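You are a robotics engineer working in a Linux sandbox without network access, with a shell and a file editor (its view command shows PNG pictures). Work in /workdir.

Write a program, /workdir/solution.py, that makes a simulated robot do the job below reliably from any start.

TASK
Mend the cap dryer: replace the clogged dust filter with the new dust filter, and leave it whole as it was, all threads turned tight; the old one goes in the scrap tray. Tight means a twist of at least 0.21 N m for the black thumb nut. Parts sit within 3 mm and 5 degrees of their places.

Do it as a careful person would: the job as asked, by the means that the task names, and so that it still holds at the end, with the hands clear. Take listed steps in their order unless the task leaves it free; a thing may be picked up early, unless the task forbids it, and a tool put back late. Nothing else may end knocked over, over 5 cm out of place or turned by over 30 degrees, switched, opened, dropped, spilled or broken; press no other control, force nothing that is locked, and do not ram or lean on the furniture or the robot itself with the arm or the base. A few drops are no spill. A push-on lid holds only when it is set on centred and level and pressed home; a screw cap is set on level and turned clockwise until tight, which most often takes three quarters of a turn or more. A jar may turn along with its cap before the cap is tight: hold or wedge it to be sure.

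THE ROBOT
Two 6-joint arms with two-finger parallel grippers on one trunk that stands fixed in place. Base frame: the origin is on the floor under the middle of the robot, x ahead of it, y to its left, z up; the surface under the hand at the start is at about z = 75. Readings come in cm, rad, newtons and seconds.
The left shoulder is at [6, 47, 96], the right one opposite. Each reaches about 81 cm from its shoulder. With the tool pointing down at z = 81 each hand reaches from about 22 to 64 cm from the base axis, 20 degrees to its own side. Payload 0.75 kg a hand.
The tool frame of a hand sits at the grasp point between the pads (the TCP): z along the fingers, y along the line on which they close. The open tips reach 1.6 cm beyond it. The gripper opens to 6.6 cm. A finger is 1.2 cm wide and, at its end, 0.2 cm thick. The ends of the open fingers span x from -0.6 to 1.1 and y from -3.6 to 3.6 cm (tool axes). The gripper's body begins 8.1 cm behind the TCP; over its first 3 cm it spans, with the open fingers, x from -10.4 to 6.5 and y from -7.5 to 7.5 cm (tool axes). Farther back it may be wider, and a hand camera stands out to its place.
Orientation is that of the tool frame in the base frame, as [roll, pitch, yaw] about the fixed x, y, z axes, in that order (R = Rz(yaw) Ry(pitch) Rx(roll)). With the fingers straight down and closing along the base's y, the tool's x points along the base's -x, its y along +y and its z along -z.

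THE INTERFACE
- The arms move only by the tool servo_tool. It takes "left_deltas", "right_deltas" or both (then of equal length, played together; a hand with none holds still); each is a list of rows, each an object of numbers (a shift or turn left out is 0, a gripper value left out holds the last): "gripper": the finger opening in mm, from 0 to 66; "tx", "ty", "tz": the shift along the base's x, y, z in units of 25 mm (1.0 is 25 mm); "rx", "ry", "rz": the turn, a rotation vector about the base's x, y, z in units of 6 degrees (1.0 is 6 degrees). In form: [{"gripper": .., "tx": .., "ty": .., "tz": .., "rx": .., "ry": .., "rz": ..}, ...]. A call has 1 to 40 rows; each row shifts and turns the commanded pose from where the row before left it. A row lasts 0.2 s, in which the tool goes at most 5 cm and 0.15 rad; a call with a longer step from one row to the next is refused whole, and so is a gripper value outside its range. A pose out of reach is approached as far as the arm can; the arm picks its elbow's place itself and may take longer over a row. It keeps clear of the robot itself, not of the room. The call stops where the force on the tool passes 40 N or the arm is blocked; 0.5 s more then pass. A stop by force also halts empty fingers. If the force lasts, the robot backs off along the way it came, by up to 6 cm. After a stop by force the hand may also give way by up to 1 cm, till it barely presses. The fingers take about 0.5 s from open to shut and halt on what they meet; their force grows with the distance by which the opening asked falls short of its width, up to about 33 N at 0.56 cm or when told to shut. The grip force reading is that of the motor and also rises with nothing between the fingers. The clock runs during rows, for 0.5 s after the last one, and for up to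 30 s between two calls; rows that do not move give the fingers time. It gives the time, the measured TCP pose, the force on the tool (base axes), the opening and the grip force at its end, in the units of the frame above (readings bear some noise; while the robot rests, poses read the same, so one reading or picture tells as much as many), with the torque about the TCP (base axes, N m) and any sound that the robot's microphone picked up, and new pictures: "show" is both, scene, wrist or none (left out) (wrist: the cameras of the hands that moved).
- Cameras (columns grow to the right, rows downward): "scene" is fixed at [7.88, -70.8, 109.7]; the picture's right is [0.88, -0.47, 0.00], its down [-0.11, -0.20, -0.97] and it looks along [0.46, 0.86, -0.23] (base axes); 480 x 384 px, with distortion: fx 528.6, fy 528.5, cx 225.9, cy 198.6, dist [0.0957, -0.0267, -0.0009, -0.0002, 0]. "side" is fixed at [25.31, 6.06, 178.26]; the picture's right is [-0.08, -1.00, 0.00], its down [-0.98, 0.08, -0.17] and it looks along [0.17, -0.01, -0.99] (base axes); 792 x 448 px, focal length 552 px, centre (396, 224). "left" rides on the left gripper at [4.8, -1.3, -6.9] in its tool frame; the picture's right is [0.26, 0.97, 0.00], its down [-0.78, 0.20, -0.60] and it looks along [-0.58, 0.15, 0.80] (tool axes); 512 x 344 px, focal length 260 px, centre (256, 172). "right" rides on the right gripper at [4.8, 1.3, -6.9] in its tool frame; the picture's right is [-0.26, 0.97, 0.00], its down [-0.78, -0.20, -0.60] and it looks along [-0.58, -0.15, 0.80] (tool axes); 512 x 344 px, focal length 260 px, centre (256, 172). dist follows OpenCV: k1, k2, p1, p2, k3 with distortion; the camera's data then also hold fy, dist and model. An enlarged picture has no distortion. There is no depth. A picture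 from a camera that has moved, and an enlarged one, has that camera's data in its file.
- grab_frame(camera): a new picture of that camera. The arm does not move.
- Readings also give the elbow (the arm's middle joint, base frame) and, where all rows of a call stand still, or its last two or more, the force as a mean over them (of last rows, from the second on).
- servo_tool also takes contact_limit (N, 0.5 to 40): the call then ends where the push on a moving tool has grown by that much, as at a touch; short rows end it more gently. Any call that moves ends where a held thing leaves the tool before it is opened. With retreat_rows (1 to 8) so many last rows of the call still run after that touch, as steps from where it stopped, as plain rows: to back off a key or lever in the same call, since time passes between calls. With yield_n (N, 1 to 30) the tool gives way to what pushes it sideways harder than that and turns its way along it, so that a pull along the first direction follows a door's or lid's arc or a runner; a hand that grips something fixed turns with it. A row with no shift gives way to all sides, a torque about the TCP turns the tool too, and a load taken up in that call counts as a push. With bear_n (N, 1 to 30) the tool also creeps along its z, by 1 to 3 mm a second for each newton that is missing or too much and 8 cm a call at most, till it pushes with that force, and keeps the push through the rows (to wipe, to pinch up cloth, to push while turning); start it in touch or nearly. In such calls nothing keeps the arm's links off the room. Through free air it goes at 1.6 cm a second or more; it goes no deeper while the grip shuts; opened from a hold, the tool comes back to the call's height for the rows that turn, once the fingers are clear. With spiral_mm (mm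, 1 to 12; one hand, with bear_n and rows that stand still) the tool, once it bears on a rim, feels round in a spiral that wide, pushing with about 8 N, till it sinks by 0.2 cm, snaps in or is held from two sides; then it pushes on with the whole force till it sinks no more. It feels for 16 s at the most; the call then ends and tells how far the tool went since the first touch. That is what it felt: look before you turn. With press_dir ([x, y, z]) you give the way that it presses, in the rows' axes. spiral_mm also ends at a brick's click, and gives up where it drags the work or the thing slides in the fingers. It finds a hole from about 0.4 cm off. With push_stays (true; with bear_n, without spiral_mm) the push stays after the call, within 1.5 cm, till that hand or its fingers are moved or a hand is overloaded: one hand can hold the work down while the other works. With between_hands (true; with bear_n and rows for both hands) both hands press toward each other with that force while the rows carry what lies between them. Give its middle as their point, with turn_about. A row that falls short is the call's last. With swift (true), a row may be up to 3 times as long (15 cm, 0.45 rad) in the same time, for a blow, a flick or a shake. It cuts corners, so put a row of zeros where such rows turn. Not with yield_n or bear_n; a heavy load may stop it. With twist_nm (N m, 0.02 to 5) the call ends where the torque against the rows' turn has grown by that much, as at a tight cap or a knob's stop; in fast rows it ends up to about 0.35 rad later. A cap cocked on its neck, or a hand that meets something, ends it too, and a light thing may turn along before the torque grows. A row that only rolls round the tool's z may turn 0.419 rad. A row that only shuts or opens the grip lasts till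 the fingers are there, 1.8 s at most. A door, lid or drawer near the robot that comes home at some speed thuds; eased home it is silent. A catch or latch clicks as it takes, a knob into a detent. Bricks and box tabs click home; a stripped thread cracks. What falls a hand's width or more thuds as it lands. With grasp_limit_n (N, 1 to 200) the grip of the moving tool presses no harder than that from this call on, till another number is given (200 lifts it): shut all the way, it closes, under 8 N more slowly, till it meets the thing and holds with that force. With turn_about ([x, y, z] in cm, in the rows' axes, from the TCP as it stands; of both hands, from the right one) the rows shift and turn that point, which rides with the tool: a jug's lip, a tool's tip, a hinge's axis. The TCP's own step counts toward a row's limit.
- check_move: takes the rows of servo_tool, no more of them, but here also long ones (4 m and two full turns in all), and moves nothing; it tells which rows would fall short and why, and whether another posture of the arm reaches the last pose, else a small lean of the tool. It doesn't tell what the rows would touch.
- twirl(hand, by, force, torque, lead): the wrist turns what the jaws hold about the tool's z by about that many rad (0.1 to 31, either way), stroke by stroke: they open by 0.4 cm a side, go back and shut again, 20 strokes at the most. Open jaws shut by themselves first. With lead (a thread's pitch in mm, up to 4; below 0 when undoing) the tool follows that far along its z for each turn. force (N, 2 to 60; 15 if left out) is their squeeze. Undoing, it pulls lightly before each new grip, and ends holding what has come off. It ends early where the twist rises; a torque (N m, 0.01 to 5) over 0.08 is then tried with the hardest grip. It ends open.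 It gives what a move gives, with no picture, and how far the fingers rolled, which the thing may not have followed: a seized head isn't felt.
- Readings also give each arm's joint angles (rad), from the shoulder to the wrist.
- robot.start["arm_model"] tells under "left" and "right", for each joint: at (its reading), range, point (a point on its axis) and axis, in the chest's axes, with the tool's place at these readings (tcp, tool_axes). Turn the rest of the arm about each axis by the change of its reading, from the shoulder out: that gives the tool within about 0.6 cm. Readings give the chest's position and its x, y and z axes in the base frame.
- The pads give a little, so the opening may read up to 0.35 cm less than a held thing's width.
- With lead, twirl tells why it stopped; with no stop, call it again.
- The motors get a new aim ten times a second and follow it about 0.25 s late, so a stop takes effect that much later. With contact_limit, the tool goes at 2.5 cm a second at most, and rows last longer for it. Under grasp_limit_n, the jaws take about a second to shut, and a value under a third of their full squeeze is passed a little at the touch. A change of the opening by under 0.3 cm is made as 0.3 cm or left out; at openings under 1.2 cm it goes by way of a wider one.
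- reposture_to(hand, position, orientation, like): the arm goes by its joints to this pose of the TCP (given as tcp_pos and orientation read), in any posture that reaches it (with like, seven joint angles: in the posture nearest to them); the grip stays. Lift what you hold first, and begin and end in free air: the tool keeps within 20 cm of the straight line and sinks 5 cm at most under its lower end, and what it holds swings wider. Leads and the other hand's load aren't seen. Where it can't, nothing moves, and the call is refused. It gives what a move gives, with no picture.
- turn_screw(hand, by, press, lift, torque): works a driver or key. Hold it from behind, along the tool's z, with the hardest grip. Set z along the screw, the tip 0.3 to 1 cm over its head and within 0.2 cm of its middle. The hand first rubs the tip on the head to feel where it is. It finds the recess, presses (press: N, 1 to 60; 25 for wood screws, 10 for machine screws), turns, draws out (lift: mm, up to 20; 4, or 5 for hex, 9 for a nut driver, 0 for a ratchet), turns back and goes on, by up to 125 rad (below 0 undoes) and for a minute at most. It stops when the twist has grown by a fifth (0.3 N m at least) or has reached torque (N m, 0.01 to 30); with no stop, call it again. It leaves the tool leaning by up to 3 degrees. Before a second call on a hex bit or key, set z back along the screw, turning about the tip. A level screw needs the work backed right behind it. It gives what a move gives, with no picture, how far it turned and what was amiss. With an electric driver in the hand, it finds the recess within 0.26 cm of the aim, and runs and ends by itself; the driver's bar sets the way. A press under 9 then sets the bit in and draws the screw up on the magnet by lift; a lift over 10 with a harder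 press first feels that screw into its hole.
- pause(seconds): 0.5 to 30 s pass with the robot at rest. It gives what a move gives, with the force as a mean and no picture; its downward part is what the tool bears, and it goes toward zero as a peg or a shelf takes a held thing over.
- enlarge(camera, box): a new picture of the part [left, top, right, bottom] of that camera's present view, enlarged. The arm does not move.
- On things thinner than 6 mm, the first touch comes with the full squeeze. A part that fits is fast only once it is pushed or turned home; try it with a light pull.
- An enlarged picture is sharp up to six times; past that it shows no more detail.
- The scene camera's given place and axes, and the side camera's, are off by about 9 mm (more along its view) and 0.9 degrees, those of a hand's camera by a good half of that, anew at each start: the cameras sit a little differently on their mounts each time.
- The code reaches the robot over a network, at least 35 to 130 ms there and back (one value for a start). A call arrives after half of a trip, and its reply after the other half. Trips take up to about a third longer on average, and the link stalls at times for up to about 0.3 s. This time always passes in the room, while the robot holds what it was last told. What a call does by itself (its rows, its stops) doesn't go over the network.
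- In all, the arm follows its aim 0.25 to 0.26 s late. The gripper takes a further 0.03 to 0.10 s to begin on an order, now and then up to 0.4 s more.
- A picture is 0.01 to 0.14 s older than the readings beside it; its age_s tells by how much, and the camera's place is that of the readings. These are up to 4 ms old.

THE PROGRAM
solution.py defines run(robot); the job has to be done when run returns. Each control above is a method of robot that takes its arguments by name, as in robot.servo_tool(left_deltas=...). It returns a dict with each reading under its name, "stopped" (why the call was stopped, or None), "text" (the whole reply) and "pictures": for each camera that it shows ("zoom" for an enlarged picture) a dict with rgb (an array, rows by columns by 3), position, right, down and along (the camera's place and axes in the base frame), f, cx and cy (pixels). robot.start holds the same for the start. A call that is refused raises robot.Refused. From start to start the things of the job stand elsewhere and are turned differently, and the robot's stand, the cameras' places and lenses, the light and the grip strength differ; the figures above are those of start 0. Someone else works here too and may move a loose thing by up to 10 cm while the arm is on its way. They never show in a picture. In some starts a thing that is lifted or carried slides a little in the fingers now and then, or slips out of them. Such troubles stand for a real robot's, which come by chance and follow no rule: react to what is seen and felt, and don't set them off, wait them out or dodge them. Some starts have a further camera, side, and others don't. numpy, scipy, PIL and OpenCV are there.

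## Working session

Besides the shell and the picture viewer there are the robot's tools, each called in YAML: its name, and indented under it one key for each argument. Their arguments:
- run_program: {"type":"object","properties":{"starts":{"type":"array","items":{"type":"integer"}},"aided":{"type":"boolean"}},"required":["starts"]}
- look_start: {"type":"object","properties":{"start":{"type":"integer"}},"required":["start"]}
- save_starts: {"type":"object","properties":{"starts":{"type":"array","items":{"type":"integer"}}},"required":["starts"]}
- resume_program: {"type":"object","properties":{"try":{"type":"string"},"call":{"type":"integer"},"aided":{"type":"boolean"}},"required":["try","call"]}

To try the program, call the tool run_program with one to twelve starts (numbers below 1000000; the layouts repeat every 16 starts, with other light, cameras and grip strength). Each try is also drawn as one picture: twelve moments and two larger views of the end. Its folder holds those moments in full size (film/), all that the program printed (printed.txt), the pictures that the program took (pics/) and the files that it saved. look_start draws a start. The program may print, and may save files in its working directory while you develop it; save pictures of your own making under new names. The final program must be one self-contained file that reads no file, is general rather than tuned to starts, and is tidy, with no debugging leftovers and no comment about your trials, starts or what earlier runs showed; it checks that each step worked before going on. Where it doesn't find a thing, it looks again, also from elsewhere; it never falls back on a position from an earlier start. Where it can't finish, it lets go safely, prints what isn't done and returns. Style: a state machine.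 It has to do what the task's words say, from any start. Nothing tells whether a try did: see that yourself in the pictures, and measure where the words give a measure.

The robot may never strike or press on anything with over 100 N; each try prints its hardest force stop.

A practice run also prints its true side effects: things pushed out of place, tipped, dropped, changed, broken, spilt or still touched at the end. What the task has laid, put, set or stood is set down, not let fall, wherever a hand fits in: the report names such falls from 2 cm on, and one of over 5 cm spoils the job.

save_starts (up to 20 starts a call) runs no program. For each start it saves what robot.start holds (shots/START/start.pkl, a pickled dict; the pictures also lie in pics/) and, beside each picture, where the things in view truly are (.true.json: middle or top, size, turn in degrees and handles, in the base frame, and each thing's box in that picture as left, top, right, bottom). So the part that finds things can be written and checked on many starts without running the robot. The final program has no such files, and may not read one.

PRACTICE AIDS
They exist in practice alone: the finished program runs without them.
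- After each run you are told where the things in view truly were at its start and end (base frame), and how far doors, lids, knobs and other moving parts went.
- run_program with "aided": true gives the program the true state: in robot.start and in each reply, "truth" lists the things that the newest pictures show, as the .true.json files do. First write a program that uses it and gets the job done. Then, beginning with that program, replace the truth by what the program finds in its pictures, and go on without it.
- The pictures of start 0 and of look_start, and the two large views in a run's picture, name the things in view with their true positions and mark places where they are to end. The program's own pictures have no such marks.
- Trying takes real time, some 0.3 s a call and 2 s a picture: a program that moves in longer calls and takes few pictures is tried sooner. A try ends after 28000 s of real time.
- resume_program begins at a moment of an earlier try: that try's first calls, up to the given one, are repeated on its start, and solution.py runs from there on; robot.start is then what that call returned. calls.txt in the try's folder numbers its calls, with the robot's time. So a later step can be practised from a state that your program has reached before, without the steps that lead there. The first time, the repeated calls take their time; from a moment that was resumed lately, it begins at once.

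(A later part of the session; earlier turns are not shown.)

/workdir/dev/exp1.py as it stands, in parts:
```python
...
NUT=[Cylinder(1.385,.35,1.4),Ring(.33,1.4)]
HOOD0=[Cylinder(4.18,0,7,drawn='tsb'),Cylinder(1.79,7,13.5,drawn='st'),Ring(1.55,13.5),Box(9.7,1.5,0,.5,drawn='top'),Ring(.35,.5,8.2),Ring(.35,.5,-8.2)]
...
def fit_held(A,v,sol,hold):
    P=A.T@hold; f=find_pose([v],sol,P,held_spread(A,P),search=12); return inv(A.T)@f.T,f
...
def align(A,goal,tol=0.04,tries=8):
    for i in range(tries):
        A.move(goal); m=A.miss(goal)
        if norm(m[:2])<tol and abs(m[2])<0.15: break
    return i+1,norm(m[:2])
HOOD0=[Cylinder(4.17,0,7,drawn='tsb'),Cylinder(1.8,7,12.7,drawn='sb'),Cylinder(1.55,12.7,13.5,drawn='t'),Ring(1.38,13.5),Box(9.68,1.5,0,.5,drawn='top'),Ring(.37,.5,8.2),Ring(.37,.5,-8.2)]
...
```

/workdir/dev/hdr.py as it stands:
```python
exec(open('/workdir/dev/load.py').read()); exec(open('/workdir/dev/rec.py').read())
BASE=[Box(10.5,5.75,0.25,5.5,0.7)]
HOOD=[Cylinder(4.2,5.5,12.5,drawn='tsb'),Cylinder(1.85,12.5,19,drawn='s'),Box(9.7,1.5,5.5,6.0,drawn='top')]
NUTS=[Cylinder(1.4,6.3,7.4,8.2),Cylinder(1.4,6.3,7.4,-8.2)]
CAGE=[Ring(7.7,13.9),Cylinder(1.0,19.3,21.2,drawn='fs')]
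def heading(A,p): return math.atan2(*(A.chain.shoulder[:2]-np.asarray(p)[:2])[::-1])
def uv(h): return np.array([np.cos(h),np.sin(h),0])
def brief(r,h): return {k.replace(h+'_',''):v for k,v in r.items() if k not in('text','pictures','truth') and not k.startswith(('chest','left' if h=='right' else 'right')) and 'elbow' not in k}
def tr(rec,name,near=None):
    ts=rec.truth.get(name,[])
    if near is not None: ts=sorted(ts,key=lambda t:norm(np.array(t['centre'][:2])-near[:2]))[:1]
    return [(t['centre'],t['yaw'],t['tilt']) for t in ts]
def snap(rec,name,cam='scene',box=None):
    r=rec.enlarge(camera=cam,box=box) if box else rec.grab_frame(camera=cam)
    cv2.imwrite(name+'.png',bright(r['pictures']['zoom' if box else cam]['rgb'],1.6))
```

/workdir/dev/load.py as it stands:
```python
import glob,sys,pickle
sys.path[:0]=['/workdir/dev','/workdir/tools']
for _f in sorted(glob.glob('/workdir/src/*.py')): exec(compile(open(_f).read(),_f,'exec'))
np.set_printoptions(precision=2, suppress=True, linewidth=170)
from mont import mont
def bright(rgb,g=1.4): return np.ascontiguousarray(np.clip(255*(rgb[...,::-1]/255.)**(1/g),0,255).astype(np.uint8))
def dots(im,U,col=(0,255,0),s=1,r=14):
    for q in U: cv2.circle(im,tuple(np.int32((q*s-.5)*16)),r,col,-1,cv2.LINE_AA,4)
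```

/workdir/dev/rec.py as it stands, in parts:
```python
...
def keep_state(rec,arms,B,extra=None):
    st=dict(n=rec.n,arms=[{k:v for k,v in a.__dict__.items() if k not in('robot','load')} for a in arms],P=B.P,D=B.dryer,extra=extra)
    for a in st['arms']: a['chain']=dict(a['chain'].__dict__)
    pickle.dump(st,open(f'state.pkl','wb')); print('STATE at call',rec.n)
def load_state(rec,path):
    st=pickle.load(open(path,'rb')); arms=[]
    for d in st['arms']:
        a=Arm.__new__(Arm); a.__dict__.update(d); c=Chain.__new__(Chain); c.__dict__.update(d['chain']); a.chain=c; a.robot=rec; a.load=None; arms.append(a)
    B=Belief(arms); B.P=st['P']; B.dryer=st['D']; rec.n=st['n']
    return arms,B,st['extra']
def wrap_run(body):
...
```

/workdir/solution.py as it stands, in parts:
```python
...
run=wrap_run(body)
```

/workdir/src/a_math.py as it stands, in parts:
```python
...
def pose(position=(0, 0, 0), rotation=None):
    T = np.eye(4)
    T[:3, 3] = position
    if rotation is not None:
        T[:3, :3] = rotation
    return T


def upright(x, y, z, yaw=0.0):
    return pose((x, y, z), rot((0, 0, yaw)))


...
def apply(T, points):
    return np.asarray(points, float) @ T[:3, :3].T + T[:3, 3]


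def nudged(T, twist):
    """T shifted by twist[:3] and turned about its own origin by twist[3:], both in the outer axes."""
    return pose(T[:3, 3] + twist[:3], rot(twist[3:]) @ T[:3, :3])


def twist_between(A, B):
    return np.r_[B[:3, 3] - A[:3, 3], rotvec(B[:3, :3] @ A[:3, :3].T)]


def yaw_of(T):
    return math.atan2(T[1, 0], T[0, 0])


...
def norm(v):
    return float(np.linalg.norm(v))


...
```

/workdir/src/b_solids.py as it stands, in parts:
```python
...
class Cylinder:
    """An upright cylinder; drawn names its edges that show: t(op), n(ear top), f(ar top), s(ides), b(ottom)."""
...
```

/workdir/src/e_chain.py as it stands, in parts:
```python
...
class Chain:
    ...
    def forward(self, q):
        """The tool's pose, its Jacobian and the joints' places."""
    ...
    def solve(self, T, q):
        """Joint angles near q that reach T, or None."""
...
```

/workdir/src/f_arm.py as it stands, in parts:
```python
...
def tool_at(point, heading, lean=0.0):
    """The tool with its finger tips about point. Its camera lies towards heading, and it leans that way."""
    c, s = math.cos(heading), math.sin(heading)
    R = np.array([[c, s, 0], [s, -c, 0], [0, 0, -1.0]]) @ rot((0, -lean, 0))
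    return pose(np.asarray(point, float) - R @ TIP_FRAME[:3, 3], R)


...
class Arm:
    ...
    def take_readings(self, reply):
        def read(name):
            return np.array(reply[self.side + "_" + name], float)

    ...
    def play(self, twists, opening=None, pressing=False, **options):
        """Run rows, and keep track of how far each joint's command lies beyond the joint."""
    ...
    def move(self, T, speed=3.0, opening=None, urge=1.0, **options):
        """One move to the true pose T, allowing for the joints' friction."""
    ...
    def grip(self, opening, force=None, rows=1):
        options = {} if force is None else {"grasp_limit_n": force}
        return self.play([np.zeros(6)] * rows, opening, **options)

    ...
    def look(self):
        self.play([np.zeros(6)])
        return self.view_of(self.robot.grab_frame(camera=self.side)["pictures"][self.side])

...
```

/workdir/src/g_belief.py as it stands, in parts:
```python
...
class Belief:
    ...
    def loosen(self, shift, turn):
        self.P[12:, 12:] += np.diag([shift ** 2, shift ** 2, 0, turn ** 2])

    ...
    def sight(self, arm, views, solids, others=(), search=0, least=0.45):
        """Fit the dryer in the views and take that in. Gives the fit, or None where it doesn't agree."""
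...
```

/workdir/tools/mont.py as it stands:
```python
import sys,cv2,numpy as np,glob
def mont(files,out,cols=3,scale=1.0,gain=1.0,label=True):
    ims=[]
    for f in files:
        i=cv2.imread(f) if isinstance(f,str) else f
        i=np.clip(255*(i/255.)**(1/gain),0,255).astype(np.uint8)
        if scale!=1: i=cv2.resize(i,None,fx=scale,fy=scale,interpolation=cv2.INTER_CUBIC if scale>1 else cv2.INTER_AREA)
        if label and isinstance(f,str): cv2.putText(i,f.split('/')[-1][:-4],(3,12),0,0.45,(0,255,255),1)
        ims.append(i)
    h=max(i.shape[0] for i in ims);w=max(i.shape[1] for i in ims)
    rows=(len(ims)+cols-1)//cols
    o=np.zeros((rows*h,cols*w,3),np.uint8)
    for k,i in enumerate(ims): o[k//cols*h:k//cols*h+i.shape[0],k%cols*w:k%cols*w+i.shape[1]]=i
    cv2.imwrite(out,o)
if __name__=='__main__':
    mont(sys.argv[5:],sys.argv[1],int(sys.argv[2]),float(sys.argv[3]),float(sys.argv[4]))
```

```bash
cd /workdir && cat runs/023_start4/log.txt;  rm -f v/m.png; python3 tools/mont.py v/m.png 2 1 1 runs/023_start4/{t0,t0z,t2,t2z}.png
```

```text
t0 held 0.91 62 [-0.   -0.   -0.01] [ 0. -0.  0.]
  dryer (0.77, 54) [33.26 10.15 75.72] -100.94
   align [-0.01 -0.04] 7.56 [-1.5  8.9  2.8  2.  -2.  -2. ]
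   align [-0.13  0.02] 7.57 [-1.2  8.7  3.1  4.2  3.  -0.6]
   align [-0.13  0.08] 7.58 [-1.3  8.4  3.6  2.6  8.   1.8]
   align [-0.15  0.09] 7.57 [-1.2  8.7  2.5  0.1 11.7  4. ]
   align [-0.14  0.08] 7.56 [-1.1  8.9  1.8  1.1 10.5  3.2]
  lower [-0.06  0.09] 7.2 [ 0.1 -0.1  0. ] [-5.   3.6  1.3] [-1.2  8.9  1.  -0.8  9.   3.4]
   align [-0.06  0.09] 7.2 [-1.2  8.9  1.  -0.8  9.   3.4]
   align [-0.03  0.04] 7.15 [-0.6  7.7  1.2 -4.6  4.2  5.9]
   align [-0.04  0.05] 7.16 [-0.7  7.5  1.9 -3.2  3.5  4.4]
   align [-0.05  0.06] 7.16 [-0.6  7.   2.8 -3.7  4.   6.9]
   align [-0.05  0.06] 7.16 [-0.6  6.9  2.8 -3.8  5.2  7.1]
  lower [-0.09  0.1 ] 7.04 [ 0.1 -0.1  0.2] [-2.3  0.9  5. ] [-1.2 14.9  2.7 -2.6  7.7  5.8]
  lower [-0.1   0.11] 7.04 [ 0.1 -0.1  0.3] [-1.3  0.6  7.3] [-1.4 17.5  2.9 -3.6  5.7  8.3]
  lower [-0.11  0.11] 7.03 [ 0.1 -0.1  0.3] [-0.9 -0.1  8. ] [-1.2 17.2  3.1 -4.1  6.   8.9]
  RESULT 0 0.35 [([35.7, 18.2, 83.7], -87.0, 2)] [([33.8, 10.3, 81.5], -101.0, 0)]
t1 held 0.93 63 [-0.    0.    0.01] [-0. -0. -0.]
  dryer (0.84, 58) [33.3  10.18 75.72] -100.85
   align [-0.05 -0.07] 7.79 [ 0.1 11.8  3.   2.  -2.  -2. ]
   align [-0.11 -0.05] 7.8 [ 0.7 10.4  5.6  7.5 -0.6 -4.8]
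   align [-0.12  0.09] 7.85 [ 0.8 10.2  6.7  1.4  7.1 -0.9]
   align [-0.16  0.08] 7.86 [ 2.9 10.8  5.5 -5.9 10.7  9.9]
   align [-0.17  0.09] 7.86 [ 2.9 10.5  6.1  2.7  9.7  4.4]
  lower [-0.09  0.12] 7.79 [ 0.3 -0.4 -0. ] [-1.9  2.4  1.2] [ 1.5 16.4  5.4  2.2  8.7  1.5]
   align [-0.09  0.12] 7.79 [ 1.5 16.4  5.4  2.2  8.7  1.5]
   align [-0.07  0.11] 7.76 [ 1.7 15.7  5.2 -5.8  7.8  2.5]
   align [-0.07  0.11] 7.75 [ 1.7 15.5  5.1 -5.3  7.6  0.3]
   align [-0.07  0.1 ] 7.74 [ 1.9 15.5  4.8 -5.4  7.7  0.6]
   align [-0.08  0.09] 7.73 [ 2.2 15.3  4.7 -4.8  7.3 -0.4]
  lower [-0.07  0.1 ] 7.64 [ 0.1 -0.5 -0.1] [-1.6  2.4  2.5] [ 1.2 14.5  6.5 -2.   3.6 -5.2]
   align [-0.07  0.1 ] 7.64 [ 1.2 14.5  6.5 -2.   3.6 -5.2]
   align [-0.07  0.09] 7.64 [ 1.4 14.6  6.2 -5.3  7.1  1.3]
   align [-0.07  0.09] 7.63 [ 1.5 14.3  6.2 -4.7  6.9  1. ]
   align [-0.07  0.09] 7.62 [ 1.5 14.1  6.1 -4.7  7.1  3.1]
   align [-0.07  0.08] 7.61 [ 1.8 13.8  6.2 -4.9  6.3  1.5]
  lower [-0.1   0.06] 7.49 [-0.  -0.6 -0.2] [-1.2  0.5  3.4] [ 1.8 14.7  6.4 -1.7  5.9 -4.8]
   align [-0.1   0.06] 7.49 [ 1.8 14.7  6.4 -1.7  5.9 -4.8]
   align [-0.1   0.05] 7.48 [ 2.  14.7  6.   0.2  7.4 -4.1]
   align [-0.1   0.05] 7.47 [ 2.  14.5  5.9  1.9  7.1 -4.8]
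   align [-0.1   0.05] 7.46 [ 2.  14.3  5.8  1.9  7.1 -4.8]
   align [-0.1   0.05] 7.46 [ 2.  14.3  5.8  2.   6.8 -4.9]
  lower [-0.11  0.05] 7.39 [-0.  -0.6 -0.2] [-1.4  1.1  3.1] [ 2.1 16.4  5.6  2.9  5.5 -5.1]
   align [-0.11  0.05] 7.39 [ 2.1 16.4  5.6  2.9  5.5 -5.1]
   align [-0.09  0.08] 7.32 [ 2.1 15.3  4.2  0.1 10.3 -2.8]
   align [-0.07  0.08] 7.31 [ 2.4 14.4  5.4 -4.1  5.1 -3.1]
   align [-0.07  0.08] 7.3 [ 2.4 14.2  5.3 -3.9  7.  -3. ]
   align [-0.07  0.07] 7.29 [ 2.6 14.1  4.9 -3.9  7.1 -2.8]
  lower [-0.04  0.07] 7.22 [-0.  -0.7 -0.2] [-2.5  1.   2.6] [ 1.  16.4  4.5 -0.7  4.2 -6.9]
   align [-0.04  0.07] 7.22 [ 1.  16.4  4.5 -0.7  4.2 -6.9]
   align [-0.05  0.07] 7.2 [ 1.2 15.8  4.6 -4.6  5.9 -2.7]
   align [-0.05  0.07] 7.19 [ 1.2 15.6  4.5 -4.2  6.1 -3.1]
   align [-0.05  0.07] 7.18 [ 1.4 15.6  4.1 -4.2  6.2 -2.9]
   align [-0.05  0.07] 7.18 [ 1.4 15.6  4.1 -3.6  5.6 -3.5]
  lower [-0.07  0.06] 7.06 [-0.1 -0.8 -0.1] [-2.2  3.   4.3] [ 2.4 14.3  5.1 -4.5  2.4 -1.1]
  lower [-0.12  0.11] 7.04 [ 0.  -0.6 -0.2] [-2.   1.   4.7] [ 1.6 17.8  4.1  0.3  8.5 -5.4]
  lower [-0.12  0.11] 7.03 [ 0.  -0.6 -0.2] [-1.   1.4  5.9] [ 1.6 17.5  4.  -3.2  6.6 -4.2]
  lower [-0.13  0.11] 7.03 [ 0.  -0.6 -0.2] [-2.1  1.4  6.1] [ 1.7 17.4  4.3 -3.1  6.2 -4.1]
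  lower [-0.13  0.11] 7.03 [ 0.  -0.5 -0.2] [-1.3  1.3  6.2] [ 0.9 17.7  4.4 -0.7  7.2 -5.3]
  lower [-0.14  0.11] 7.03 [ 0.  -0.5 -0.2] [-1.   1.2  6.5] [ 1.1 17.4  4.7 -3.2  6.8 -3.2]
  lower [-0.14  0.12] 7.03 [ 0.1 -0.5 -0.2] [-0.7  1.7  6.2] [ 2.  17.9  3.9 -5.1  8.4 -0.7]
  RESULT 0.35 0 [([35.4, 17.9, 83.7], -86.0, 2)] [([33.8, 10.3, 81.5], -101.0, 0)]
t2 held 0.96 65 [-0.  0.  0.] [-0.   0.1 -0. ]
  dryer (0.87, 60) [33.3  10.18 75.72] -100.85
   align [-0.08 -0.03] 7.76 [ 1.3 12.2  1.8  2.  -2.  -2. ]
   align [-0.11  0.14] 7.72 [-1.1  9.5  4.   4.5  7.8 -4.5]
   align [-0.13  0.1 ] 7.72 [-1.5 10.   3.5 -2.3 10.3 -5.8]
   align [-0.13  0.1 ] 7.72 [ -2.4   9.7   4.3  -0.    8.4 -11.8]
   align [-0.14  0.11] 7.72 [-2.4  9.3  5.  -2.   9.1 -9.2]
  lower [ 0.01 -0.03] 7.43 [-0.8 -0.3 -0.4] [-5.7  5.1  1. ] [-2.4 10.7  5.5  1.2  2.4 -9.8]
  lower [-0.01  0.06] 7.1 [-0.6 -0.4 -0.4] [-2.8  3.5  2.1] [-2.   9.8  4.9 -2.2  2.5 -4.9]
  lower [-0.1   0.09] 7.05 [-0.5 -0.3 -0.2] [-4.3  4.8  6.5] [-1.2 15.7  6.1 -4.4  0.3 -3.7]
  lower [-0.13  0.11] 7.05 [-0.5 -0.2 -0.3] [-1.4  2.6  8.3] [-1.8 17.9  5.7 -0.9  7.6 -7.5]
  RESULT 0 0 [([35.4, 18.2, 83.7], -86.0, 1)] [([33.8, 10.3, 81.5], -101.0, 0)]
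STATE at call 691
```

View /workdir/v/m.png

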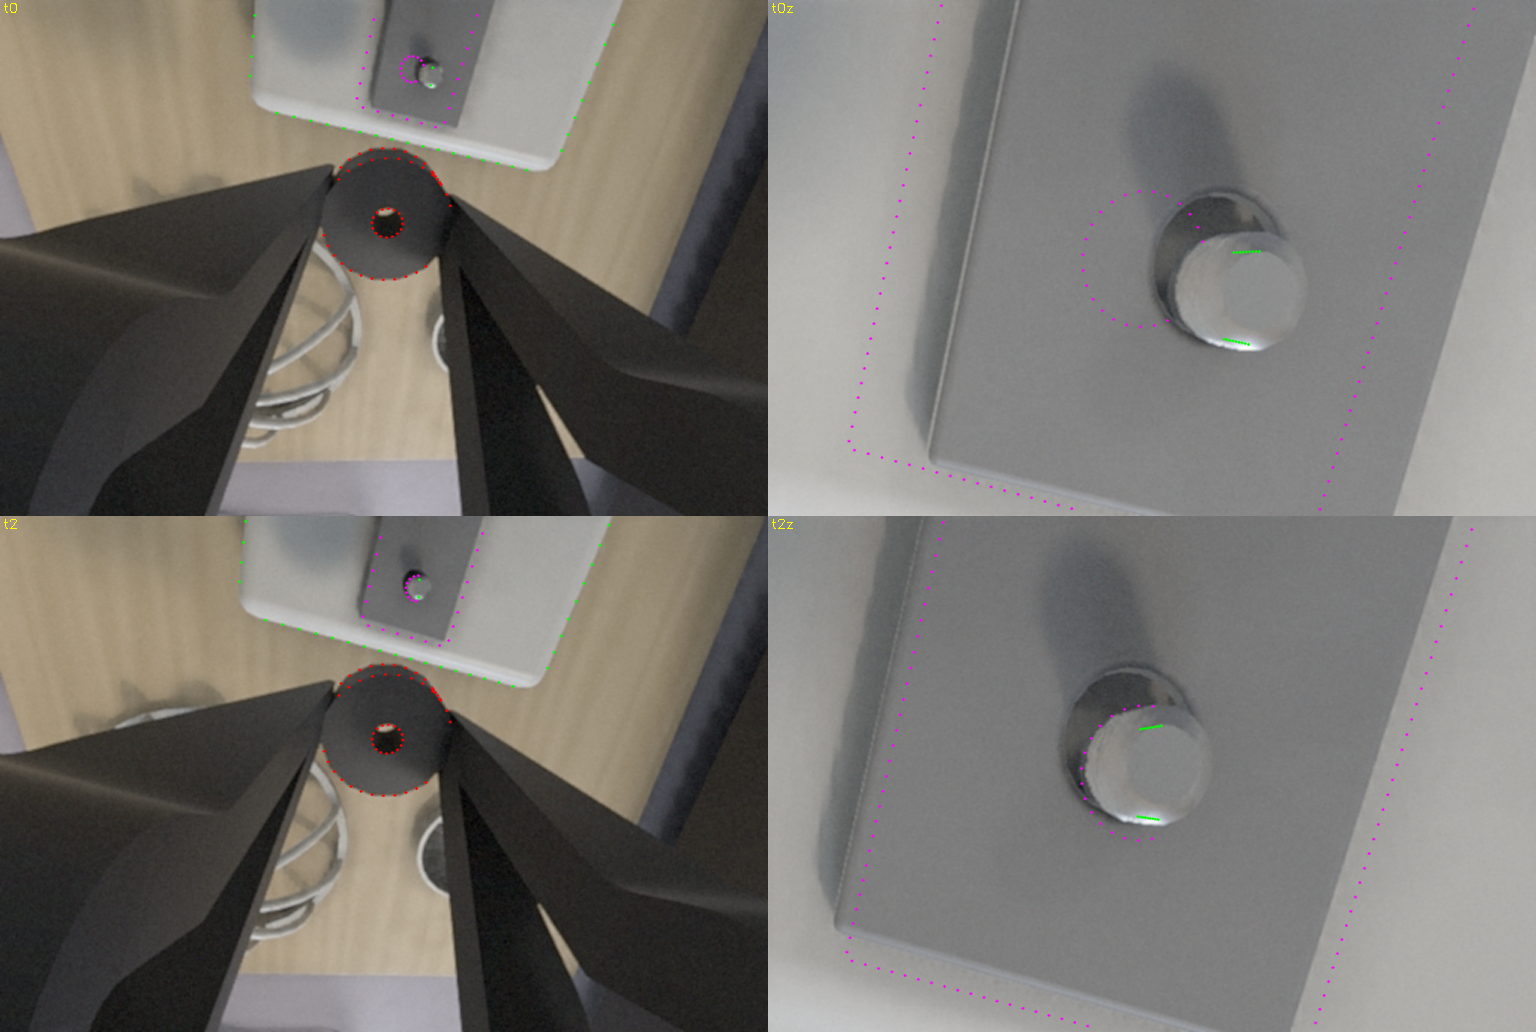

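```bash
cd /workdir && cat > tools/joints.py <<'EOF'
import sys
exec(open('/workdir/dev/load.py').read())
def series(run,side='left'):
    log=pickle.load(open(f'/workdir/runs/{run}/log.pkl','rb'))
    st=pickle.load(open('/workdir/shots/%s/start.pkl'%run.split('start')[1],'rb')) if 'arm_model' not in log[0][2] else log[0][2]
    class R: start=st
    A=Arm(R,side); A.take_readings(log[0][2]); out=[]
    for n,k,r in log[1:]:
        if side+'_tcp_pos' not in r: continue
        q0,T0=A.q,A.reading; A.take_readings(r); C=T0
        rows=k.get(side+'_deltas',[])
        for w in rows: C=nudged(C,np.r_[[2.5*w.get(a,0) for a in('tx','ty','tz')],[np.radians(6*w.get(a,0)) for a in('rx','ry','rz')]])
        qc=A.chain.solve(C@inv(T0)@A.chain.forward(q0)[0],A.q); 
        d=np.linalg.lstsq(A.jacobian,twist_between(T0,C),rcond=1e-5)[0] if norm(twist_between(T0,C)[:3])<1.5 or qc is None else qc-q0
        out.append((r['t'],len(rows),d,A.q-q0,A.force,r['stopped'],A.q,A.moment))
    return out
if __name__=='__main__':
    np.set_printoptions(precision=1,suppress=True,linewidth=200,formatter={'float':'{:6.1f}'.format})
    S=np.zeros(6)
    for t,n,d,m,F,s,q,M in series(sys.argv[1])[int(sys.argv[2]):int(sys.argv[3])]:
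        S=S+d-m if np.abs(d).max()<.03 else np.zeros(6)
        print('%.0f'%t,n,'cmd',1000*d,'got',1000*m,'cum',1000*S)
EOF
python3 tools/joints.py 023_start4 3 50
```

```text
872 4 cmd [  83.6   82.9  -24.7   -0.9  -47.2  107.8] got [  83.5   56.7   -9.7   -3.3  -37.8  109.2] cum [   0.0    0.0    0.0    0.0    0.0    0.0]
873 2 cmd [  -7.3   17.5    5.5    7.5  -35.2  -15.8] got [  -3.8   21.3    0.2    4.3  -34.4   -4.8] cum [   0.0    0.0    0.0    0.0    0.0    0.0]
874 1 cmd [  -0.0   -0.0    0.0    2.6   -0.6   -8.1] got [  -0.4    0.2   -0.3    0.4   -5.6   -9.4] cum [   0.3   -0.2    0.4    2.2    5.0    1.3]
875 1 cmd [   0.0   -0.0   -0.0    0.8    4.4    2.1] got [   0.1    0.3   -0.5    2.3   -0.5   -0.3] cum [   0.2   -0.5    0.9    0.7   10.0    3.8]
875 1 cmd [   0.0   -0.0   -0.0   -2.0    0.8    1.5] got [  -0.1   -0.3    1.1    0.6   -3.0   -0.6] cum [   0.3   -0.2   -0.2   -1.8   13.7    5.9]
876 1 cmd [   0.0    0.0    0.0    1.1   -1.8   -1.0] got [  -0.0   -0.2    0.7    0.1   -0.5   -0.2] cum [   0.4    0.0   -0.9   -0.9   12.4    5.1]
877 1 cmd [  -0.0    0.0    0.0    0.6   -1.1   -0.8] got [  -0.0   -0.2    0.7    0.1   -0.5   -0.2] cum [   0.4    0.2   -1.7   -0.3   11.8    4.5]
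878 1 cmd [  -0.0    8.6    0.1    1.7   -3.8   -3.2] got [   0.0    8.7    0.2    4.1   -3.1   -4.0] cum [   0.4    0.1   -1.8   -2.7   11.0    5.3]
878 1 cmd [  -0.0    0.0    0.0   -3.6   -2.6    1.6] got [  -0.5    1.3   -0.2    0.2    2.2   -0.8] cum [   0.9   -1.2   -1.6   -6.6    6.2    7.8]
879 1 cmd [  -0.0    0.0    0.0    1.3   -0.2   -1.2] got [   0.0    0.2   -0.7   -0.1    0.5    0.2] cum [   0.8   -1.3   -0.9   -5.2    5.5    6.4]
880 1 cmd [   0.0   -0.0   -0.0   -0.3    1.1    0.4] got [  -0.1    0.5   -0.9    0.1    0.7   -2.0] cum [   0.9   -1.9   -0.0   -5.6    5.9    8.9]
881 1 cmd [  -0.0   -0.0   -0.0   -0.1    1.3    0.2] got [   0.0   -0.0    0.0   -0.0   -0.0    0.0] cum [   0.9   -1.9   -0.0   -5.7    7.2    9.1]
882 1 cmd [  -0.0    0.0    0.0    0.0   -0.0   -0.0] got [  -0.2    0.2   -0.3   -0.0    0.2   -0.1] cum [   1.0   -2.1    0.3   -5.7    7.1    9.2]
882 1 cmd [   0.0   10.8    0.2    0.9   -2.7   -1.1] got [   0.7    2.7    0.6   -0.3   -5.2    0.4] cum [   0.3    6.0   -0.1   -4.5    9.7    7.8]
883 1 cmd [   0.0    2.7    0.1   -1.3   -2.5    0.8] got [   0.2    0.1   -0.1   -0.3   -0.6   -1.6] cum [   0.1    8.7    0.1   -5.6    7.7   10.2]
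884 1 cmd [   0.0    0.1    0.0   -0.4    0.1    0.4] got [  -0.2    0.4   -0.2    0.0   -0.1   -0.2] cum [   0.3    8.4    0.3   -6.0    8.0   10.9]
885 2 cmd [  -4.5  -45.5  -12.7   -1.9   18.0   -4.0] got [  -1.1  -16.2   -5.6   -9.2   14.7    1.4] cum [   0.0    0.0    0.0    0.0    0.0    0.0]
886 2 cmd [ -71.1  -93.6   63.3   -2.9   54.1  -54.9] got [ -73.2  -92.9   45.8    1.2   53.7  -54.5] cum [   0.0    0.0    0.0    0.0    0.0    0.0]
887 1 cmd [   0.0    0.0    0.0    0.0    0.0    0.0] got [  -0.1    0.2   -0.3    0.6    2.1   -0.5] cum [   0.1   -0.2    0.3   -0.6   -2.1    0.5]
889 4 cmd [  90.2   96.4  -49.6   -3.0  -35.7   88.5] got [  90.1   71.9  -29.4   -3.0  -35.2   90.7] cum [   0.0    0.0    0.0    0.0    0.0    0.0]
890 2 cmd [  -7.1   15.1   -2.8    8.0  -25.8  -16.5] got [  -5.3   16.2   -9.1    1.7  -15.0  -11.3] cum [  -1.8   -1.1    6.3    6.3  -10.8   -5.2]
890 1 cmd [  -0.0   -0.0   -0.0    5.3    2.7   -3.0] got [  -0.6    1.4   -2.6   -0.2    1.3   -0.3] cum [  -1.2   -2.5    8.9   11.8   -9.4   -8.0]
891 1 cmd [  -0.0   -0.1   -0.0    0.8    5.7   -0.4] got [  -0.1    0.2   -1.1    6.8   -2.0   -4.3] cum [  -1.1   -2.8   10.0    5.7   -1.7   -4.1]
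892 1 cmd [   0.0   -0.0   -0.0   -3.5    1.9    4.3] got [  -2.1   -0.7    1.2    3.7   -1.7   -6.5] cum [   1.0   -2.1    8.8   -1.5    1.9    6.7]
893 1 cmd [   0.0    0.0    0.0    8.6   -0.8   -5.5] got [   0.0    0.4   -0.6   -0.0    0.2    0.1] cum [   0.9   -2.5    9.4    7.1    1.0    1.1]
894 1 cmd [  -0.0   -0.0   -0.0   -0.7    0.9    0.3] got [   0.0    0.0    0.0    0.0    0.0    0.0] cum [   0.9   -2.5    9.4    6.4    1.8    1.4]
894 1 cmd [   0.0    7.1    0.2    1.1   -2.7   -0.7] got [   1.4    1.2    0.9    0.9   -0.8    2.4] cum [  -0.4    3.4    8.6    6.6   -0.1   -1.7]
895 1 cmd [  -0.0   -0.0   -0.0   -7.3   -0.2    3.1] got [  -0.2    0.7    0.1    0.7    0.6    2.2] cum [  -0.3    2.7    8.5   -1.5   -0.9   -0.7]
896 1 cmd [  -0.0    0.0   -0.0    0.6   -0.5   -2.3] got [   0.0    0.2    0.1    0.1   -0.3   -0.1] cum [  -0.3    2.6    8.4   -0.9   -1.2   -3.0]
897 1 cmd [   0.0    0.0    0.0   -0.0   -0.3   -0.0] got [  -0.2    0.0    0.4    0.1   -0.4   -0.3] cum [  -0.1    2.5    8.0   -1.1   -1.1   -2.7]
898 1 cmd [  -0.0    0.0    0.0    0.6   -0.6   -1.4] got [  -0.4    0.2    0.0    0.1   -0.2   -0.4] cum [   0.3    2.3    8.0   -0.5   -1.5   -3.6]
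898 1 cmd [  -0.0    0.0   -0.0    0.9   -0.1   -1.9] got [   0.0    0.0    0.0    0.0    0.0    0.0] cum [   0.2    2.3    8.0    0.4   -1.5   -5.5]
899 1 cmd [  -0.0    2.4    0.1    0.5   -2.7   -1.3] got [   1.0    3.1   -1.7   -1.4    0.9    1.7] cum [  -0.8    1.5    9.7    2.3   -5.1   -8.4]
900 1 cmd [   0.0   -0.1   -0.0   -3.3    3.4    6.3] got [  -0.2   -0.2    0.3    0.0   -0.1   -0.2] cum [  -0.5    1.7    9.4   -1.0   -1.6   -1.9]
901 1 cmd [  -0.0    0.0    0.0    0.8   -0.3   -1.4] got [  -0.0    0.3   -0.0    0.1   -0.1   -1.2] cum [  -0.5    1.4    9.5   -0.4   -1.9   -2.2]
901 1 cmd [   0.0   -0.0    0.0    0.0   -0.1    2.0] got [   0.0    0.2    0.1    0.1   -0.3   -0.1] cum [  -0.5    1.2    9.4   -0.4   -1.7   -0.2]
902 1 cmd [  -0.0    0.0    0.0    0.1   -0.3   -0.2] got [  -0.3    0.3   -0.1    0.3    0.5    1.4] cum [  -0.1    0.9    9.5   -0.6   -2.4   -1.7]
903 1 cmd [  -0.1    0.0   -0.0    0.9    0.2   -4.8] got [   0.0    0.0    0.0    0.0    0.0    0.0] cum [  -0.2    0.9    9.5    0.3   -2.3   -6.6]
904 1 cmd [   0.0    3.8    0.1    0.3   -2.7   -0.6] got [   0.0    2.9   -0.1   -2.0   -2.1    0.8] cum [  -0.2    1.8    9.7    2.6   -2.8   -8.0]
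904 1 cmd [   0.0   -0.0   -0.0    2.0    1.1    0.4] got [  -0.2    0.0    0.4    0.1   -0.4   -0.3] cum [   0.0    1.7    9.3    4.6   -1.4   -7.3]
905 1 cmd [   0.0    0.0    0.0    1.7   -0.6   -0.7] got [   0.0    0.2    0.1    0.1   -0.3   -0.1] cum [   0.0    1.5    9.2    6.2   -1.7   -8.0]
906 1 cmd [  -0.0    0.0    0.0    0.1   -0.3   -0.1] got [   0.0    0.2    0.1    0.1   -0.3   -0.1] cum [   0.0    1.4    9.1    6.2   -1.7   -8.0]
907 1 cmd [   0.0    0.0    0.0    0.1   -0.3   -0.1] got [   0.0    0.0    0.0    0.0    0.0    0.0] cum [   0.0    1.4    9.1    6.3   -2.0   -8.1]
908 1 cmd [  -0.0   -0.0   -0.0   -0.0    0.0    0.0] got [   0.0    0.2    0.1    0.1   -0.3   -0.1] cum [   0.0    1.2    9.0    6.2   -1.7   -8.0]
908 1 cmd [   0.0    3.7    0.1    1.3   -3.1   -0.9] got [  -0.2    1.4    0.3    0.3   -1.6   -0.6] cum [   0.2    3.5    8.8    7.2   -3.2   -8.3]
909 1 cmd [  -0.0   -0.0   -0.0    0.1    1.7   -0.0] got [   0.0    1.1    1.3    2.9   -3.1   -2.3] cum [   0.2    2.4    7.5    4.4    1.5   -6.0]
910 1 cmd [  -0.0    0.0    0.0   -3.3   -3.0   -1.1] got [  -0.3    0.9   -1.1    0.8    2.1   -0.8] cum [   0.4    1.5    8.6    0.2   -3.6   -6.3]
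```

```bash
cd /workdir && cat > solution.py <<'EOF'
exec(open('/workdir/dev/exp1.py').read())
STUDS=[Cylinder(.3,5.5,7.0,x,'st') for x in(8.2,-8.2)]
def body(rec):
    arms,B,hold=load_state(rec,'/workdir/runs/023_start4/state.pkl'); L,R=arms
    def D(z,dx=0,dy=0,dt=0): return B.dryer@upright(dx,dy,z,dt)
    nut=apply(B.dryer,(-8.2,0,7))
    def trial(hold,dx,dy,tag):
        L.move(L.T,urge=0); L.move(pose(L.T[:3,3]+UP,L.T[:3,:3]),.3); L.move(D(10,-11.5)@inv(hold)); B.loosen(.1,.01)
        v=L.look(); h0=hold; hold,f=fit_held(L,v,NUT,hold); print(tag,'held %.2f %d'%(f.share,f.count),fmt(twist_between(h0,hold)))
        oth=[(HOOD0,D(5.5))]
        f=B.sight(L,[v],BASE+STUDS,oth+[(NUT,L.T@hold)],search=15); print('  dryer',f and (round(f.share,2),f.count),B.dryer[:3,3],np.degrees(yaw_of(B.dryer)).round(2))
        height=lambda:(inv(B.dryer)@L.T@hold)[2,3]
        goal=lambda z:D(z,dx-8.2,dy)@inv(hold)
        L.move(goal(8.6),1); L.move(goal(7.7),.5); print(align(L,goal(7.4),.08,3),height())
        t=rec.t
        r=L.play([np.zeros(6)]*2,bear_n=4,spiral_mm=4,press_dir=[0,0,-1]); print(r['text'][:420],rec.t-t)
        print('  RESULT',dx,dy,fmt(twist_between(D(0,-8.2),L.T@hold)),L.force,tr(rec,'black thumb nut',nut),tr(rec,'dryer base'))
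        return hold
    for k,(dx,dy) in enumerate([(0,0),(.25,0),(0,.25),(-.25,0),(0,-.25),(0,0)]):
        hold=trial(hold,dx,dy,f't{k}')
    keep_state(rec,arms,B,hold)
run=wrap_run(body)
EOF
```

```text
(no output)
```

resume_program:
  try: "023_start4"
  call: 691
  aided: true

```text
start 4: the program ran to its end; ended at 1032 s after 65 calls; force stops 0; side effects: dryer nut0 is still touched; picture: runs/024_start4/film.png
truly, at the start (base frame, cm): dryer base middle [34.0, 10.4, 81.5], turned -103.0 degrees; dust filter middle [29.4, 32.5, 77.0], turned 156.0 degrees; air hood middle [34.0, 10.4, 88.0], turned -103.0 degrees; dome cage middle [34.0, 10.4, 93.1], turned -103.0 degrees; black thumb nut middle [35.9, 18.4, 82.5], turned -103.0 degrees; black thumb nut middle [32.2, 2.4, 82.5], turned -103.0 degrees; dryer scrap top [46.4, -11.9, 76.2], turned -90.0 degrees; cap dryer board middle [36.6, 12.6, 75.4], turned -90.0 degrees; scrap tray middle [46.4, -11.9, 77.0], turned -90.0 degrees; cap dryer leaflet middle [70.8, 7.0, 88.3], turned -91.0 degrees; box lid middle [51.3, 60.8, 85.0], turned -88.0 degrees
truly, at the end (base frame, cm): dryer base middle [33.4, 10.6, 81.5], turned -98.0 degrees; dust filter middle [29.5, 32.3, 77.0], turned 156.0 degrees; filter guard middle [33.3, 10.6, 86.6], turned -88.0 degrees; air hood middle [33.4, 10.5, 88.0], turned -98.0 degrees; dome cage middle [45.0, 32.1, 79.7], turned -11.0 degrees; black thumb nut middle [34.5, 18.7, 83.1], turned -76.0 degrees; black thumb nut middle [35.9, -17.1, 76.5], turned -96.0 degrees; dryer scrap top [46.5, -12.2, 76.2], turned -91.0 degrees; cap dryer board middle [36.7, 12.4, 75.4], turned -90.0 degrees; scrap tray middle [46.5, -12.2, 77.0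], turned -91.0 degrees; cap brush middle [45.9, -32.8, 76.6], turned -62.0 degrees; cap dryer leaflet middle [70.8, 7.0, 88.3], turned -91.0 degrees; lint roller roll middle [47.2, -50.7, 77.6], turned to 0.0 degrees (shut 0.0, open 360.0); lint roller middle [46.5, -55.8, 77.6], turned 82.0 degrees; baseball cap middle [52.2, 61.4, 79.9], its own corners [[37.3, 68.0, 76.5], [38.3, 53.0, 76.3], [59.3, 53.8, 76.5], [65.0, 70.7, 81.2]], 68% lying open; baseball cap middle [54.4, 60.4, 82.4], its own corners [[41.5, 68.4, 78.8], [41.5, 54.1, 77.7], [62.3, 53.0, 81.0], [62.0, 66.6, 83.2]], 71% lying open
truly, parts that move: lint roller roll turns from 0 (shut) to 360 (open) degrees: 0 at the start, 0 to 0 on the way, 0 at the end
```

```bash
cd /workdir && cat runs/024_start4/log.txt | grep -v "^left\|^right\|^chest"
```

```text
t0 held 0.96 65 [-0.  0. -0.] [-0.1 -0.4 -0. ]
  dryer (0.82, 49) [33.31 10.18 75.72] -100.87
(3, 0.014581730861599572) 7.389728203339283
t: 947.0
  RESULT 0 0 [0.04 0.01 6.46] [-0.3 -0.1 -0.7] [-0.1  0.3  3.5] [([35.3, 18.4, 83.1], -86.0, 0)] [([33.8, 10.3, 81.5], -101.0, 0)]
t1 held 0.94 62 [-0.02 -0.   -0.  ] [ 0.1 -1.1  0. ]
  dryer (0.85, 52) [33.22 10.26 75.72] -100.21
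(3, 0.17827062391581885) 7.276465076200406
t: 964.1
  RESULT 0.25 0 [0.03 0.03 6.43] [ 0.5  0.6 -1.4] [ 3.7 -2.7  4.2] [([35.1, 18.5, 83.1], -81.0, 0)] [([33.7, 10.4, 81.5], -100.0, 0)]
t2 held 0.90 57 [-0.02 -0.   -0.01] [ 0.1 -0.8  0. ]
  dryer (0.83, 49) [33.22 10.27 75.72] -100.34
(3, 0.026331183697957512) 7.3514378939628955
t: 985.2
  RESULT 0 0.25 [0.01 0.13 6.45] [-0.6 -0.2 -1.6] [ 0.6 -0.3  4.4] [([35.1, 18.6, 83.1], -81.0, 0)] [([33.7, 10.5, 81.5], -100.0, 0)]
t3 held 0.94 59 [-0.02  0.    0.01] [-0.  -1.1 -0. ]
  dryer (0.79, 49) [33.02 10.38 75.72] -98.73
(3, 0.036680329885819374) 7.360172291478081
t: 1004.3
  RESULT -0.25 0 [-0.09  0.06  6.46] [-0.7 -0.8  0.9] [ 2.2 -0.8  1.2] [([34.6, 18.7, 83.1], -76.0, 0)] [([33.4, 10.6, 81.5], -98.0, 0)]
t4 held 0.87 54 [-0.01  0.   -0.02] [-0.2 -1.3 -0.1]
  dryer (0.75, 46) [32.99 10.45 75.72] -98.16
(2, 0.06392658119814254) 7.333741809866387
t: 1018.8
  RESULT 0 -0.25 [-0.05  0.01  6.46] [-0.3 -0.3  0.3] [ 1.1 -0.8  2.8] [([34.5, 18.7, 83.1], -76.0, 0)] [([33.4, 10.6, 81.5], -98.0, 0)]
t5 held 0.87 53 [-0.02  0.   -0.03] [-0.  -1.7 -0. ]
  dryer (0.84, 48) [32.98 10.46 75.72] -97.79
(3, 0.06840378113692155) 7.4096598949148476
t: 1032.0
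  RESULT 0 0 [ 0.02 -0.    6.5 ] [ 0.8 -0.3 -0.4] [ 1.2 -2.1  0.6] [([34.5, 18.7, 83.1], -76.0, 0)] [([33.4, 10.6, 81.5], -98.0, 0)]
STATE at call 756
```

```bash
cd /workdir && cat > solution.py <<'EOF'
exec(open('/workdir/dev/exp1.py').read())
def body(rec):
    arms,B,hold=load_state(rec,'/workdir/runs/024_start4/state.pkl'); L,R=arms
    lean=np.radians(-8); s=-1
    nut=apply(B.dryer,(-8.2,0,7))
    def at(z,turn=0):
        T=tool_at(apply(B.dryer,(s*8.2,0,z)),yaw_of(B.dryer)+(s>0)*np.pi,lean); T=T@pose((0.27,0,0))
        return T@pose((0,0,0),rot((0,0,turn)))
    def strokes(n,a,force,**kw):
        ax=L.reading[:3,2]; k=math.ceil(abs(a)/0.4); Z=np.zeros(6); t=np.r_[0,0,0,ax*a/k]
        return L.play(([Z]+[t]*k+[Z,Z]+[-t]*k+[Z])*n,([0]*(k+2)+[3.8]*(k+2))*n,grasp_limit_n=force,**kw)
    def rep(tag,r): print(tag,'%.0f'%rec.t,r['stopped'],[l for l in r['text'].split('\n') if 'sound' in l],tr(rec,'black thumb nut',nut),tr(rec,'dryer base')[0][1],L.moment,L.force,L.opening,round(L.q[5],3))
    ax=L.reading[:3,2]
    r=L.play([np.r_[0,0,0,ax*.35]]*2); rep('first',r)
    r=L.grip(3.8); rep('open',r)
    for i in range(18):
        z=max(6.65,7.2-.06*i)
        L.move(at(z,-0.7),urge=0.3); r=strokes(3,1.4,8,twist_nm=0.15); rep(i,r)
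        if r['stopped']:
            r=L.grip(3.8)
            if i>9: break
    L.move(at(6.65,-0.7),urge=0.3)
    keep_state(rec,arms,B)
    r=L.grip(0,40); rep('grip',r)
    ax=L.reading[:3,2]
    for i in range(28):
        r=L.play([np.r_[0,0,0,ax*.04]]); rep('step%d'%i,r)
run=wrap_run(body)
EOF
```

```text
(no output)
```

resume_program:
  try: "024_start4"
  call: 756
  aided: true

```text
start 4: the program ran to its end; ended at 1202 s after 55 calls; force stops 0; side effects: dryer nut0 is still touched; picture: runs/025_start4/film.png
truly, at the start (base frame, cm): dryer base middle [34.0, 10.4, 81.5], turned -103.0 degrees; dust filter middle [29.4, 32.5, 77.0], turned 156.0 degrees; air hood middle [34.0, 10.4, 88.0], turned -103.0 degrees; dome cage middle [34.0, 10.4, 93.1], turned -103.0 degrees; black thumb nut middle [35.9, 18.4, 82.5], turned -103.0 degrees; black thumb nut middle [32.2, 2.4, 82.5], turned -103.0 degrees; dryer scrap top [46.4, -11.9, 76.2], turned -90.0 degrees; cap dryer board middle [36.6, 12.6, 75.4], turned -90.0 degrees; scrap tray middle [46.4, -11.9, 77.0], turned -90.0 degrees; cap dryer leaflet middle [70.8, 7.0, 88.3], turned -91.0 degrees; box lid middle [51.3, 60.8, 85.0], turned -88.0 degrees
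truly, at the end (base frame, cm): dryer base middle [33.3, 10.9, 81.5], turned -97.0 degrees; dust filter middle [29.7, 32.3, 77.0], turned 156.0 degrees; filter guard middle [33.3, 11.0, 86.6], turned -87.0 degrees; air hood middle [33.3, 10.8, 88.0], turned -97.0 degrees; dome cage middle [45.1, 32.1, 79.7], turned -11.0 degrees; black thumb nut middle [34.3, 19.1, 82.5], turned -153.0 degrees; black thumb nut middle [36.0, -17.1, 76.5], turned -96.0 degrees; dryer scrap top [46.5, -12.2, 76.2], turned -91.0 degrees; cap dryer board middle [36.8, 12.4, 75.4], turned -91.0 degrees; scrap tray middle [46.5, -12.2, 77.0], turned -91.0 degrees; cap brush middle [45.9, -32.8, 76.6], turned -62.0 degrees; cap dryer leaflet middle [70.8, 7.0, 88.3], turned -91.0 degrees; lint roller roll middle [47.2, -50.7, 77.6], turned to 0.0 degrees (shut 0.0, open 360.0); lint roller middle [46.5, -55.8, 77.6], turned 82.0 degrees
truly, parts that move: lint roller roll turns from 0 (shut) to 360 (open) degrees: 0 at the start, 0 to 0 on the way, 0 at the end
```

```bash
cd /workdir && cat runs/025_start4/log.txt
```

```text
first 1033 None [] [([34.4, 18.8, 83.3], -113.0, 11)] -98.0 [ 0.   -0.09  0.09] [-3.9  3.3  5.1] 2.51 1.095
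open 1034 None [] [([34.5, 18.7, 83.1], -113.0, 0)] -98.0 [ 0.05  0.26 -0.03] [-1.2  1.2  1.8] 3.8 1.079
0 1049 None [] [([34.3, 18.8, 83.0], 20.0, 0)] -97.0 [-0.02  0.07  0.03] [ 0.1 -1.2  0. ] 3.83 2.746
1 1061 None [] [([34.0, 19.0, 83.0], 157.0, 0)] -96.0 [-0.02 -0.1  -0.02] [ 5.3 -4.6 -3.9] 3.8 2.728
2 1074 None [] [([34.0, 19.0, 82.9], -66.0, 0)] -96.0 [ 0.2   0.23 -0.02] [ 5.5 -3.2  0.3] 3.8 2.729
3 1087 None [] [([34.0, 19.0, 82.9], 106.0, 0)] -96.0 [-0.2  -0.17  0.08] [ 1.4 -0.6 -1.4] 3.86 2.725
4 1100 None [] [([34.1, 19.0, 82.8], -69.0, 0)] -97.0 [0.03 0.16 0.03] [ 1.8 -2.  -1.1] 3.83 2.736
5 1112 None [] [([34.1, 19.0, 82.7], 66.0, 0)] -97.0 [ 0.11  0.27 -0.02] [ 5.2 -3.8  0.4] 3.8 2.733
6 1126 None [] [([34.1, 19.0, 82.7], -159.0, 0)] -97.0 [0.12 0.23 0.02] [ 6.3 -5.7 -1.4] 3.8 2.728
7 1139 None [] [([34.1, 19.1, 82.6], -15.0, 0)] -96.0 [ 0.14  0.17 -0.01] [ 4.1 -2.9  0.4] 3.83 2.722
8 1153 None [] [([34.1, 19.1, 82.6], 124.0, 0)] -96.0 [-0.12 -0.17 -0.02] [ 0.8  0.  -1. ] 3.76 2.723
9 1166 None [] [([34.2, 19.1, 82.5], -85.0, 0)] -97.0 [0.18 0.24 0.  ] [ 2.5 -2.8  1.3] 3.8 2.733
10 1175 stopped in row 18 (left hand): the held thing left the tool; the commanded pose is now the measured one [] [([34.3, 19.1, 82.5], -130.0, 0)] -97.0 [ 0.08  0.02 -0.02] [-0.3  0.5  0.8] 0.79 1.332
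STATE at call 782
grip 1180 None [] [([34.2, 19.1, 82.5], -129.0, 0)] -97.0 [ 0.18 -0.07  0.05] [-0.6  0.3  5.6] 2.51 2.759
step0 1181 None [] [([34.2, 19.1, 82.5], -129.0, 0)] -97.0 [ 0.05 -0.2   0.24] [-3.5  3.   4.5] 2.51 2.754
step1 1182 None [] [([34.2, 19.1, 82.5], -131.0, 0)] -97.0 [ 0.01 -0.46  0.3 ] [-6.3  4.9  2.8] 2.51 2.712
step2 1182 None [] [([34.2, 19.1, 82.5], -133.0, 0)] -97.0 [ 0.03 -0.49  0.32] [-6.9  4.5  2.8] 2.51 2.67
step3 1183 None [] [([34.2, 19.1, 82.5], -134.0, 0)] -97.0 [0.17 0.05 0.4 ] [-3.6  2.8  3.1] 2.51 2.638
step4 1184 None [] [([34.2, 19.1, 82.5], -135.0, 0)] -97.0 [0.18 0.02 0.41] [-2.4  2.7  3.8] 2.51 2.603
step5 1185 None [] [([34.2, 19.1, 82.5], -136.0, 0)] -97.0 [0.1  0.02 0.44] [-2.5  0.7  4.6] 2.51 2.568
step6 1186 None [] [([34.2, 19.1, 82.5], -137.0, 0)] -97.0 [ 0.07 -0.07  0.46] [-3.2  2.5  3.3] 2.51 2.527
step7 1186 None [] [([34.2, 19.1, 82.5], -139.0, 0)] -97.0 [ 0.05 -0.08  0.42] [-5.5  2.6  4.6] 2.51 2.488
step8 1187 None [] [([34.2, 19.1, 82.5], -140.0, 0)] -97.0 [ 0.06 -0.13  0.52] [-4.2  0.6  3. ] 2.51 2.448
step9 1188 None [] [([34.2, 19.1, 82.5], -141.0, 0)] -97.0 [-0.04 -0.22  0.45] [-5.6  2.9  1.8] 2.51 2.415
step10 1189 None [] [([34.2, 19.1, 82.5], -143.0, 0)] -97.0 [-0.04 -0.26  0.43] [-4.6  2.8  2.5] 2.51 2.375
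step11 1189 None [] [([34.2, 19.1, 82.5], -145.0, 0)] -97.0 [ 0.14 -0.11  0.51] [-3.1  0.9  4.1] 2.51 2.333
step12 1190 None [] [([34.2, 19.1, 82.5], -145.0, 0)] -97.0 [0.32 0.09 0.46] [-1.6  0.   1.7] 2.51 2.297
step13 1191 None [] [([34.2, 19.1, 82.5], -146.0, 0)] -97.0 [0.19 0.12 0.47] [-2.5  0.   3.1] 2.51 2.251
step14 1192 None [] [([34.2, 19.1, 82.5], -146.0, 0)] -97.0 [ 0.12  0.25 -0.06] [-1.8 -0.2  3.6] 2.51 2.173
step15 1192 None [] [([34.2, 19.1, 82.5], -146.0, 0)] -97.0 [-0.23  0.2   0.49] [-2.7  0.9  3.7] 2.48 2.161
step16 1193 None [] [([34.2, 19.1, 82.5], -147.0, 0)] -97.0 [0.05 0.04 0.53] [-2.4  0.6  3.9] 2.48 2.137
step17 1194 None [] [([34.2, 19.1, 82.5], -148.0, 0)] -97.0 [-0.13  0.09  0.56] [-5.3  0.4  1.5] 2.48 2.102
step18 1195 None [] [([34.2, 19.1, 82.5], -150.0, 0)] -97.0 [-0.28 -0.28  0.69] [-6.   1.8  1. ] 2.48 2.06
step19 1196 None [] [([34.2, 19.1, 82.5], -152.0, 0)] -97.0 [0.2  0.54 0.63] [-2.5 -0.7  4.8] 2.48 2.035
step20 1196 None [] [([34.3, 19.1, 82.5], -152.0, 0)] -97.0 [-0.17 -0.05  0.18] [-3.3  1.8  6.8] 2.34 1.925
step21 1197 None [] [([34.3, 19.1, 82.5], -152.0, 0)] -97.0 [0.03 0.02 0.15] [-3.4 -0.3  8.9] 2.28 1.892
step22 1198 None [] [([34.3, 19.1, 82.5], -152.0, 0)] -97.0 [-0.06 -0.13  0.22] [-4.8  1.   6.2] 2.24 1.857
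step23 1199 None [] [([34.3, 19.1, 82.5], -152.0, 0)] -97.0 [-0.12 -0.21  0.21] [-5.   1.2  6.2] 2.21 1.823
step24 1199 None [] [([34.3, 19.1, 82.5], -153.0, 0)] -97.0 [-0.1  -0.17  0.25] [-4.  -0.8  7. ] 2.18 1.781
step25 1200 None [] [([34.3, 19.1, 82.5], -153.0, 0)] -97.0 [-0.01 -0.14  0.27] [-5.4 -0.3  5.3] 2.18 1.742
step26 1201 None [] [([34.3, 19.1, 82.5], -153.0, 0)] -97.0 [0.08 0.   0.29] [-6.5  0.7  4.4] 2.15 1.708
step27 1202 None [] [([34.3, 19.1, 82.5], -153.0, 0)] -97.0 [-0.02  0.22  0.41] [-5.4 -1.1  7. ] 2.15 1.674
```

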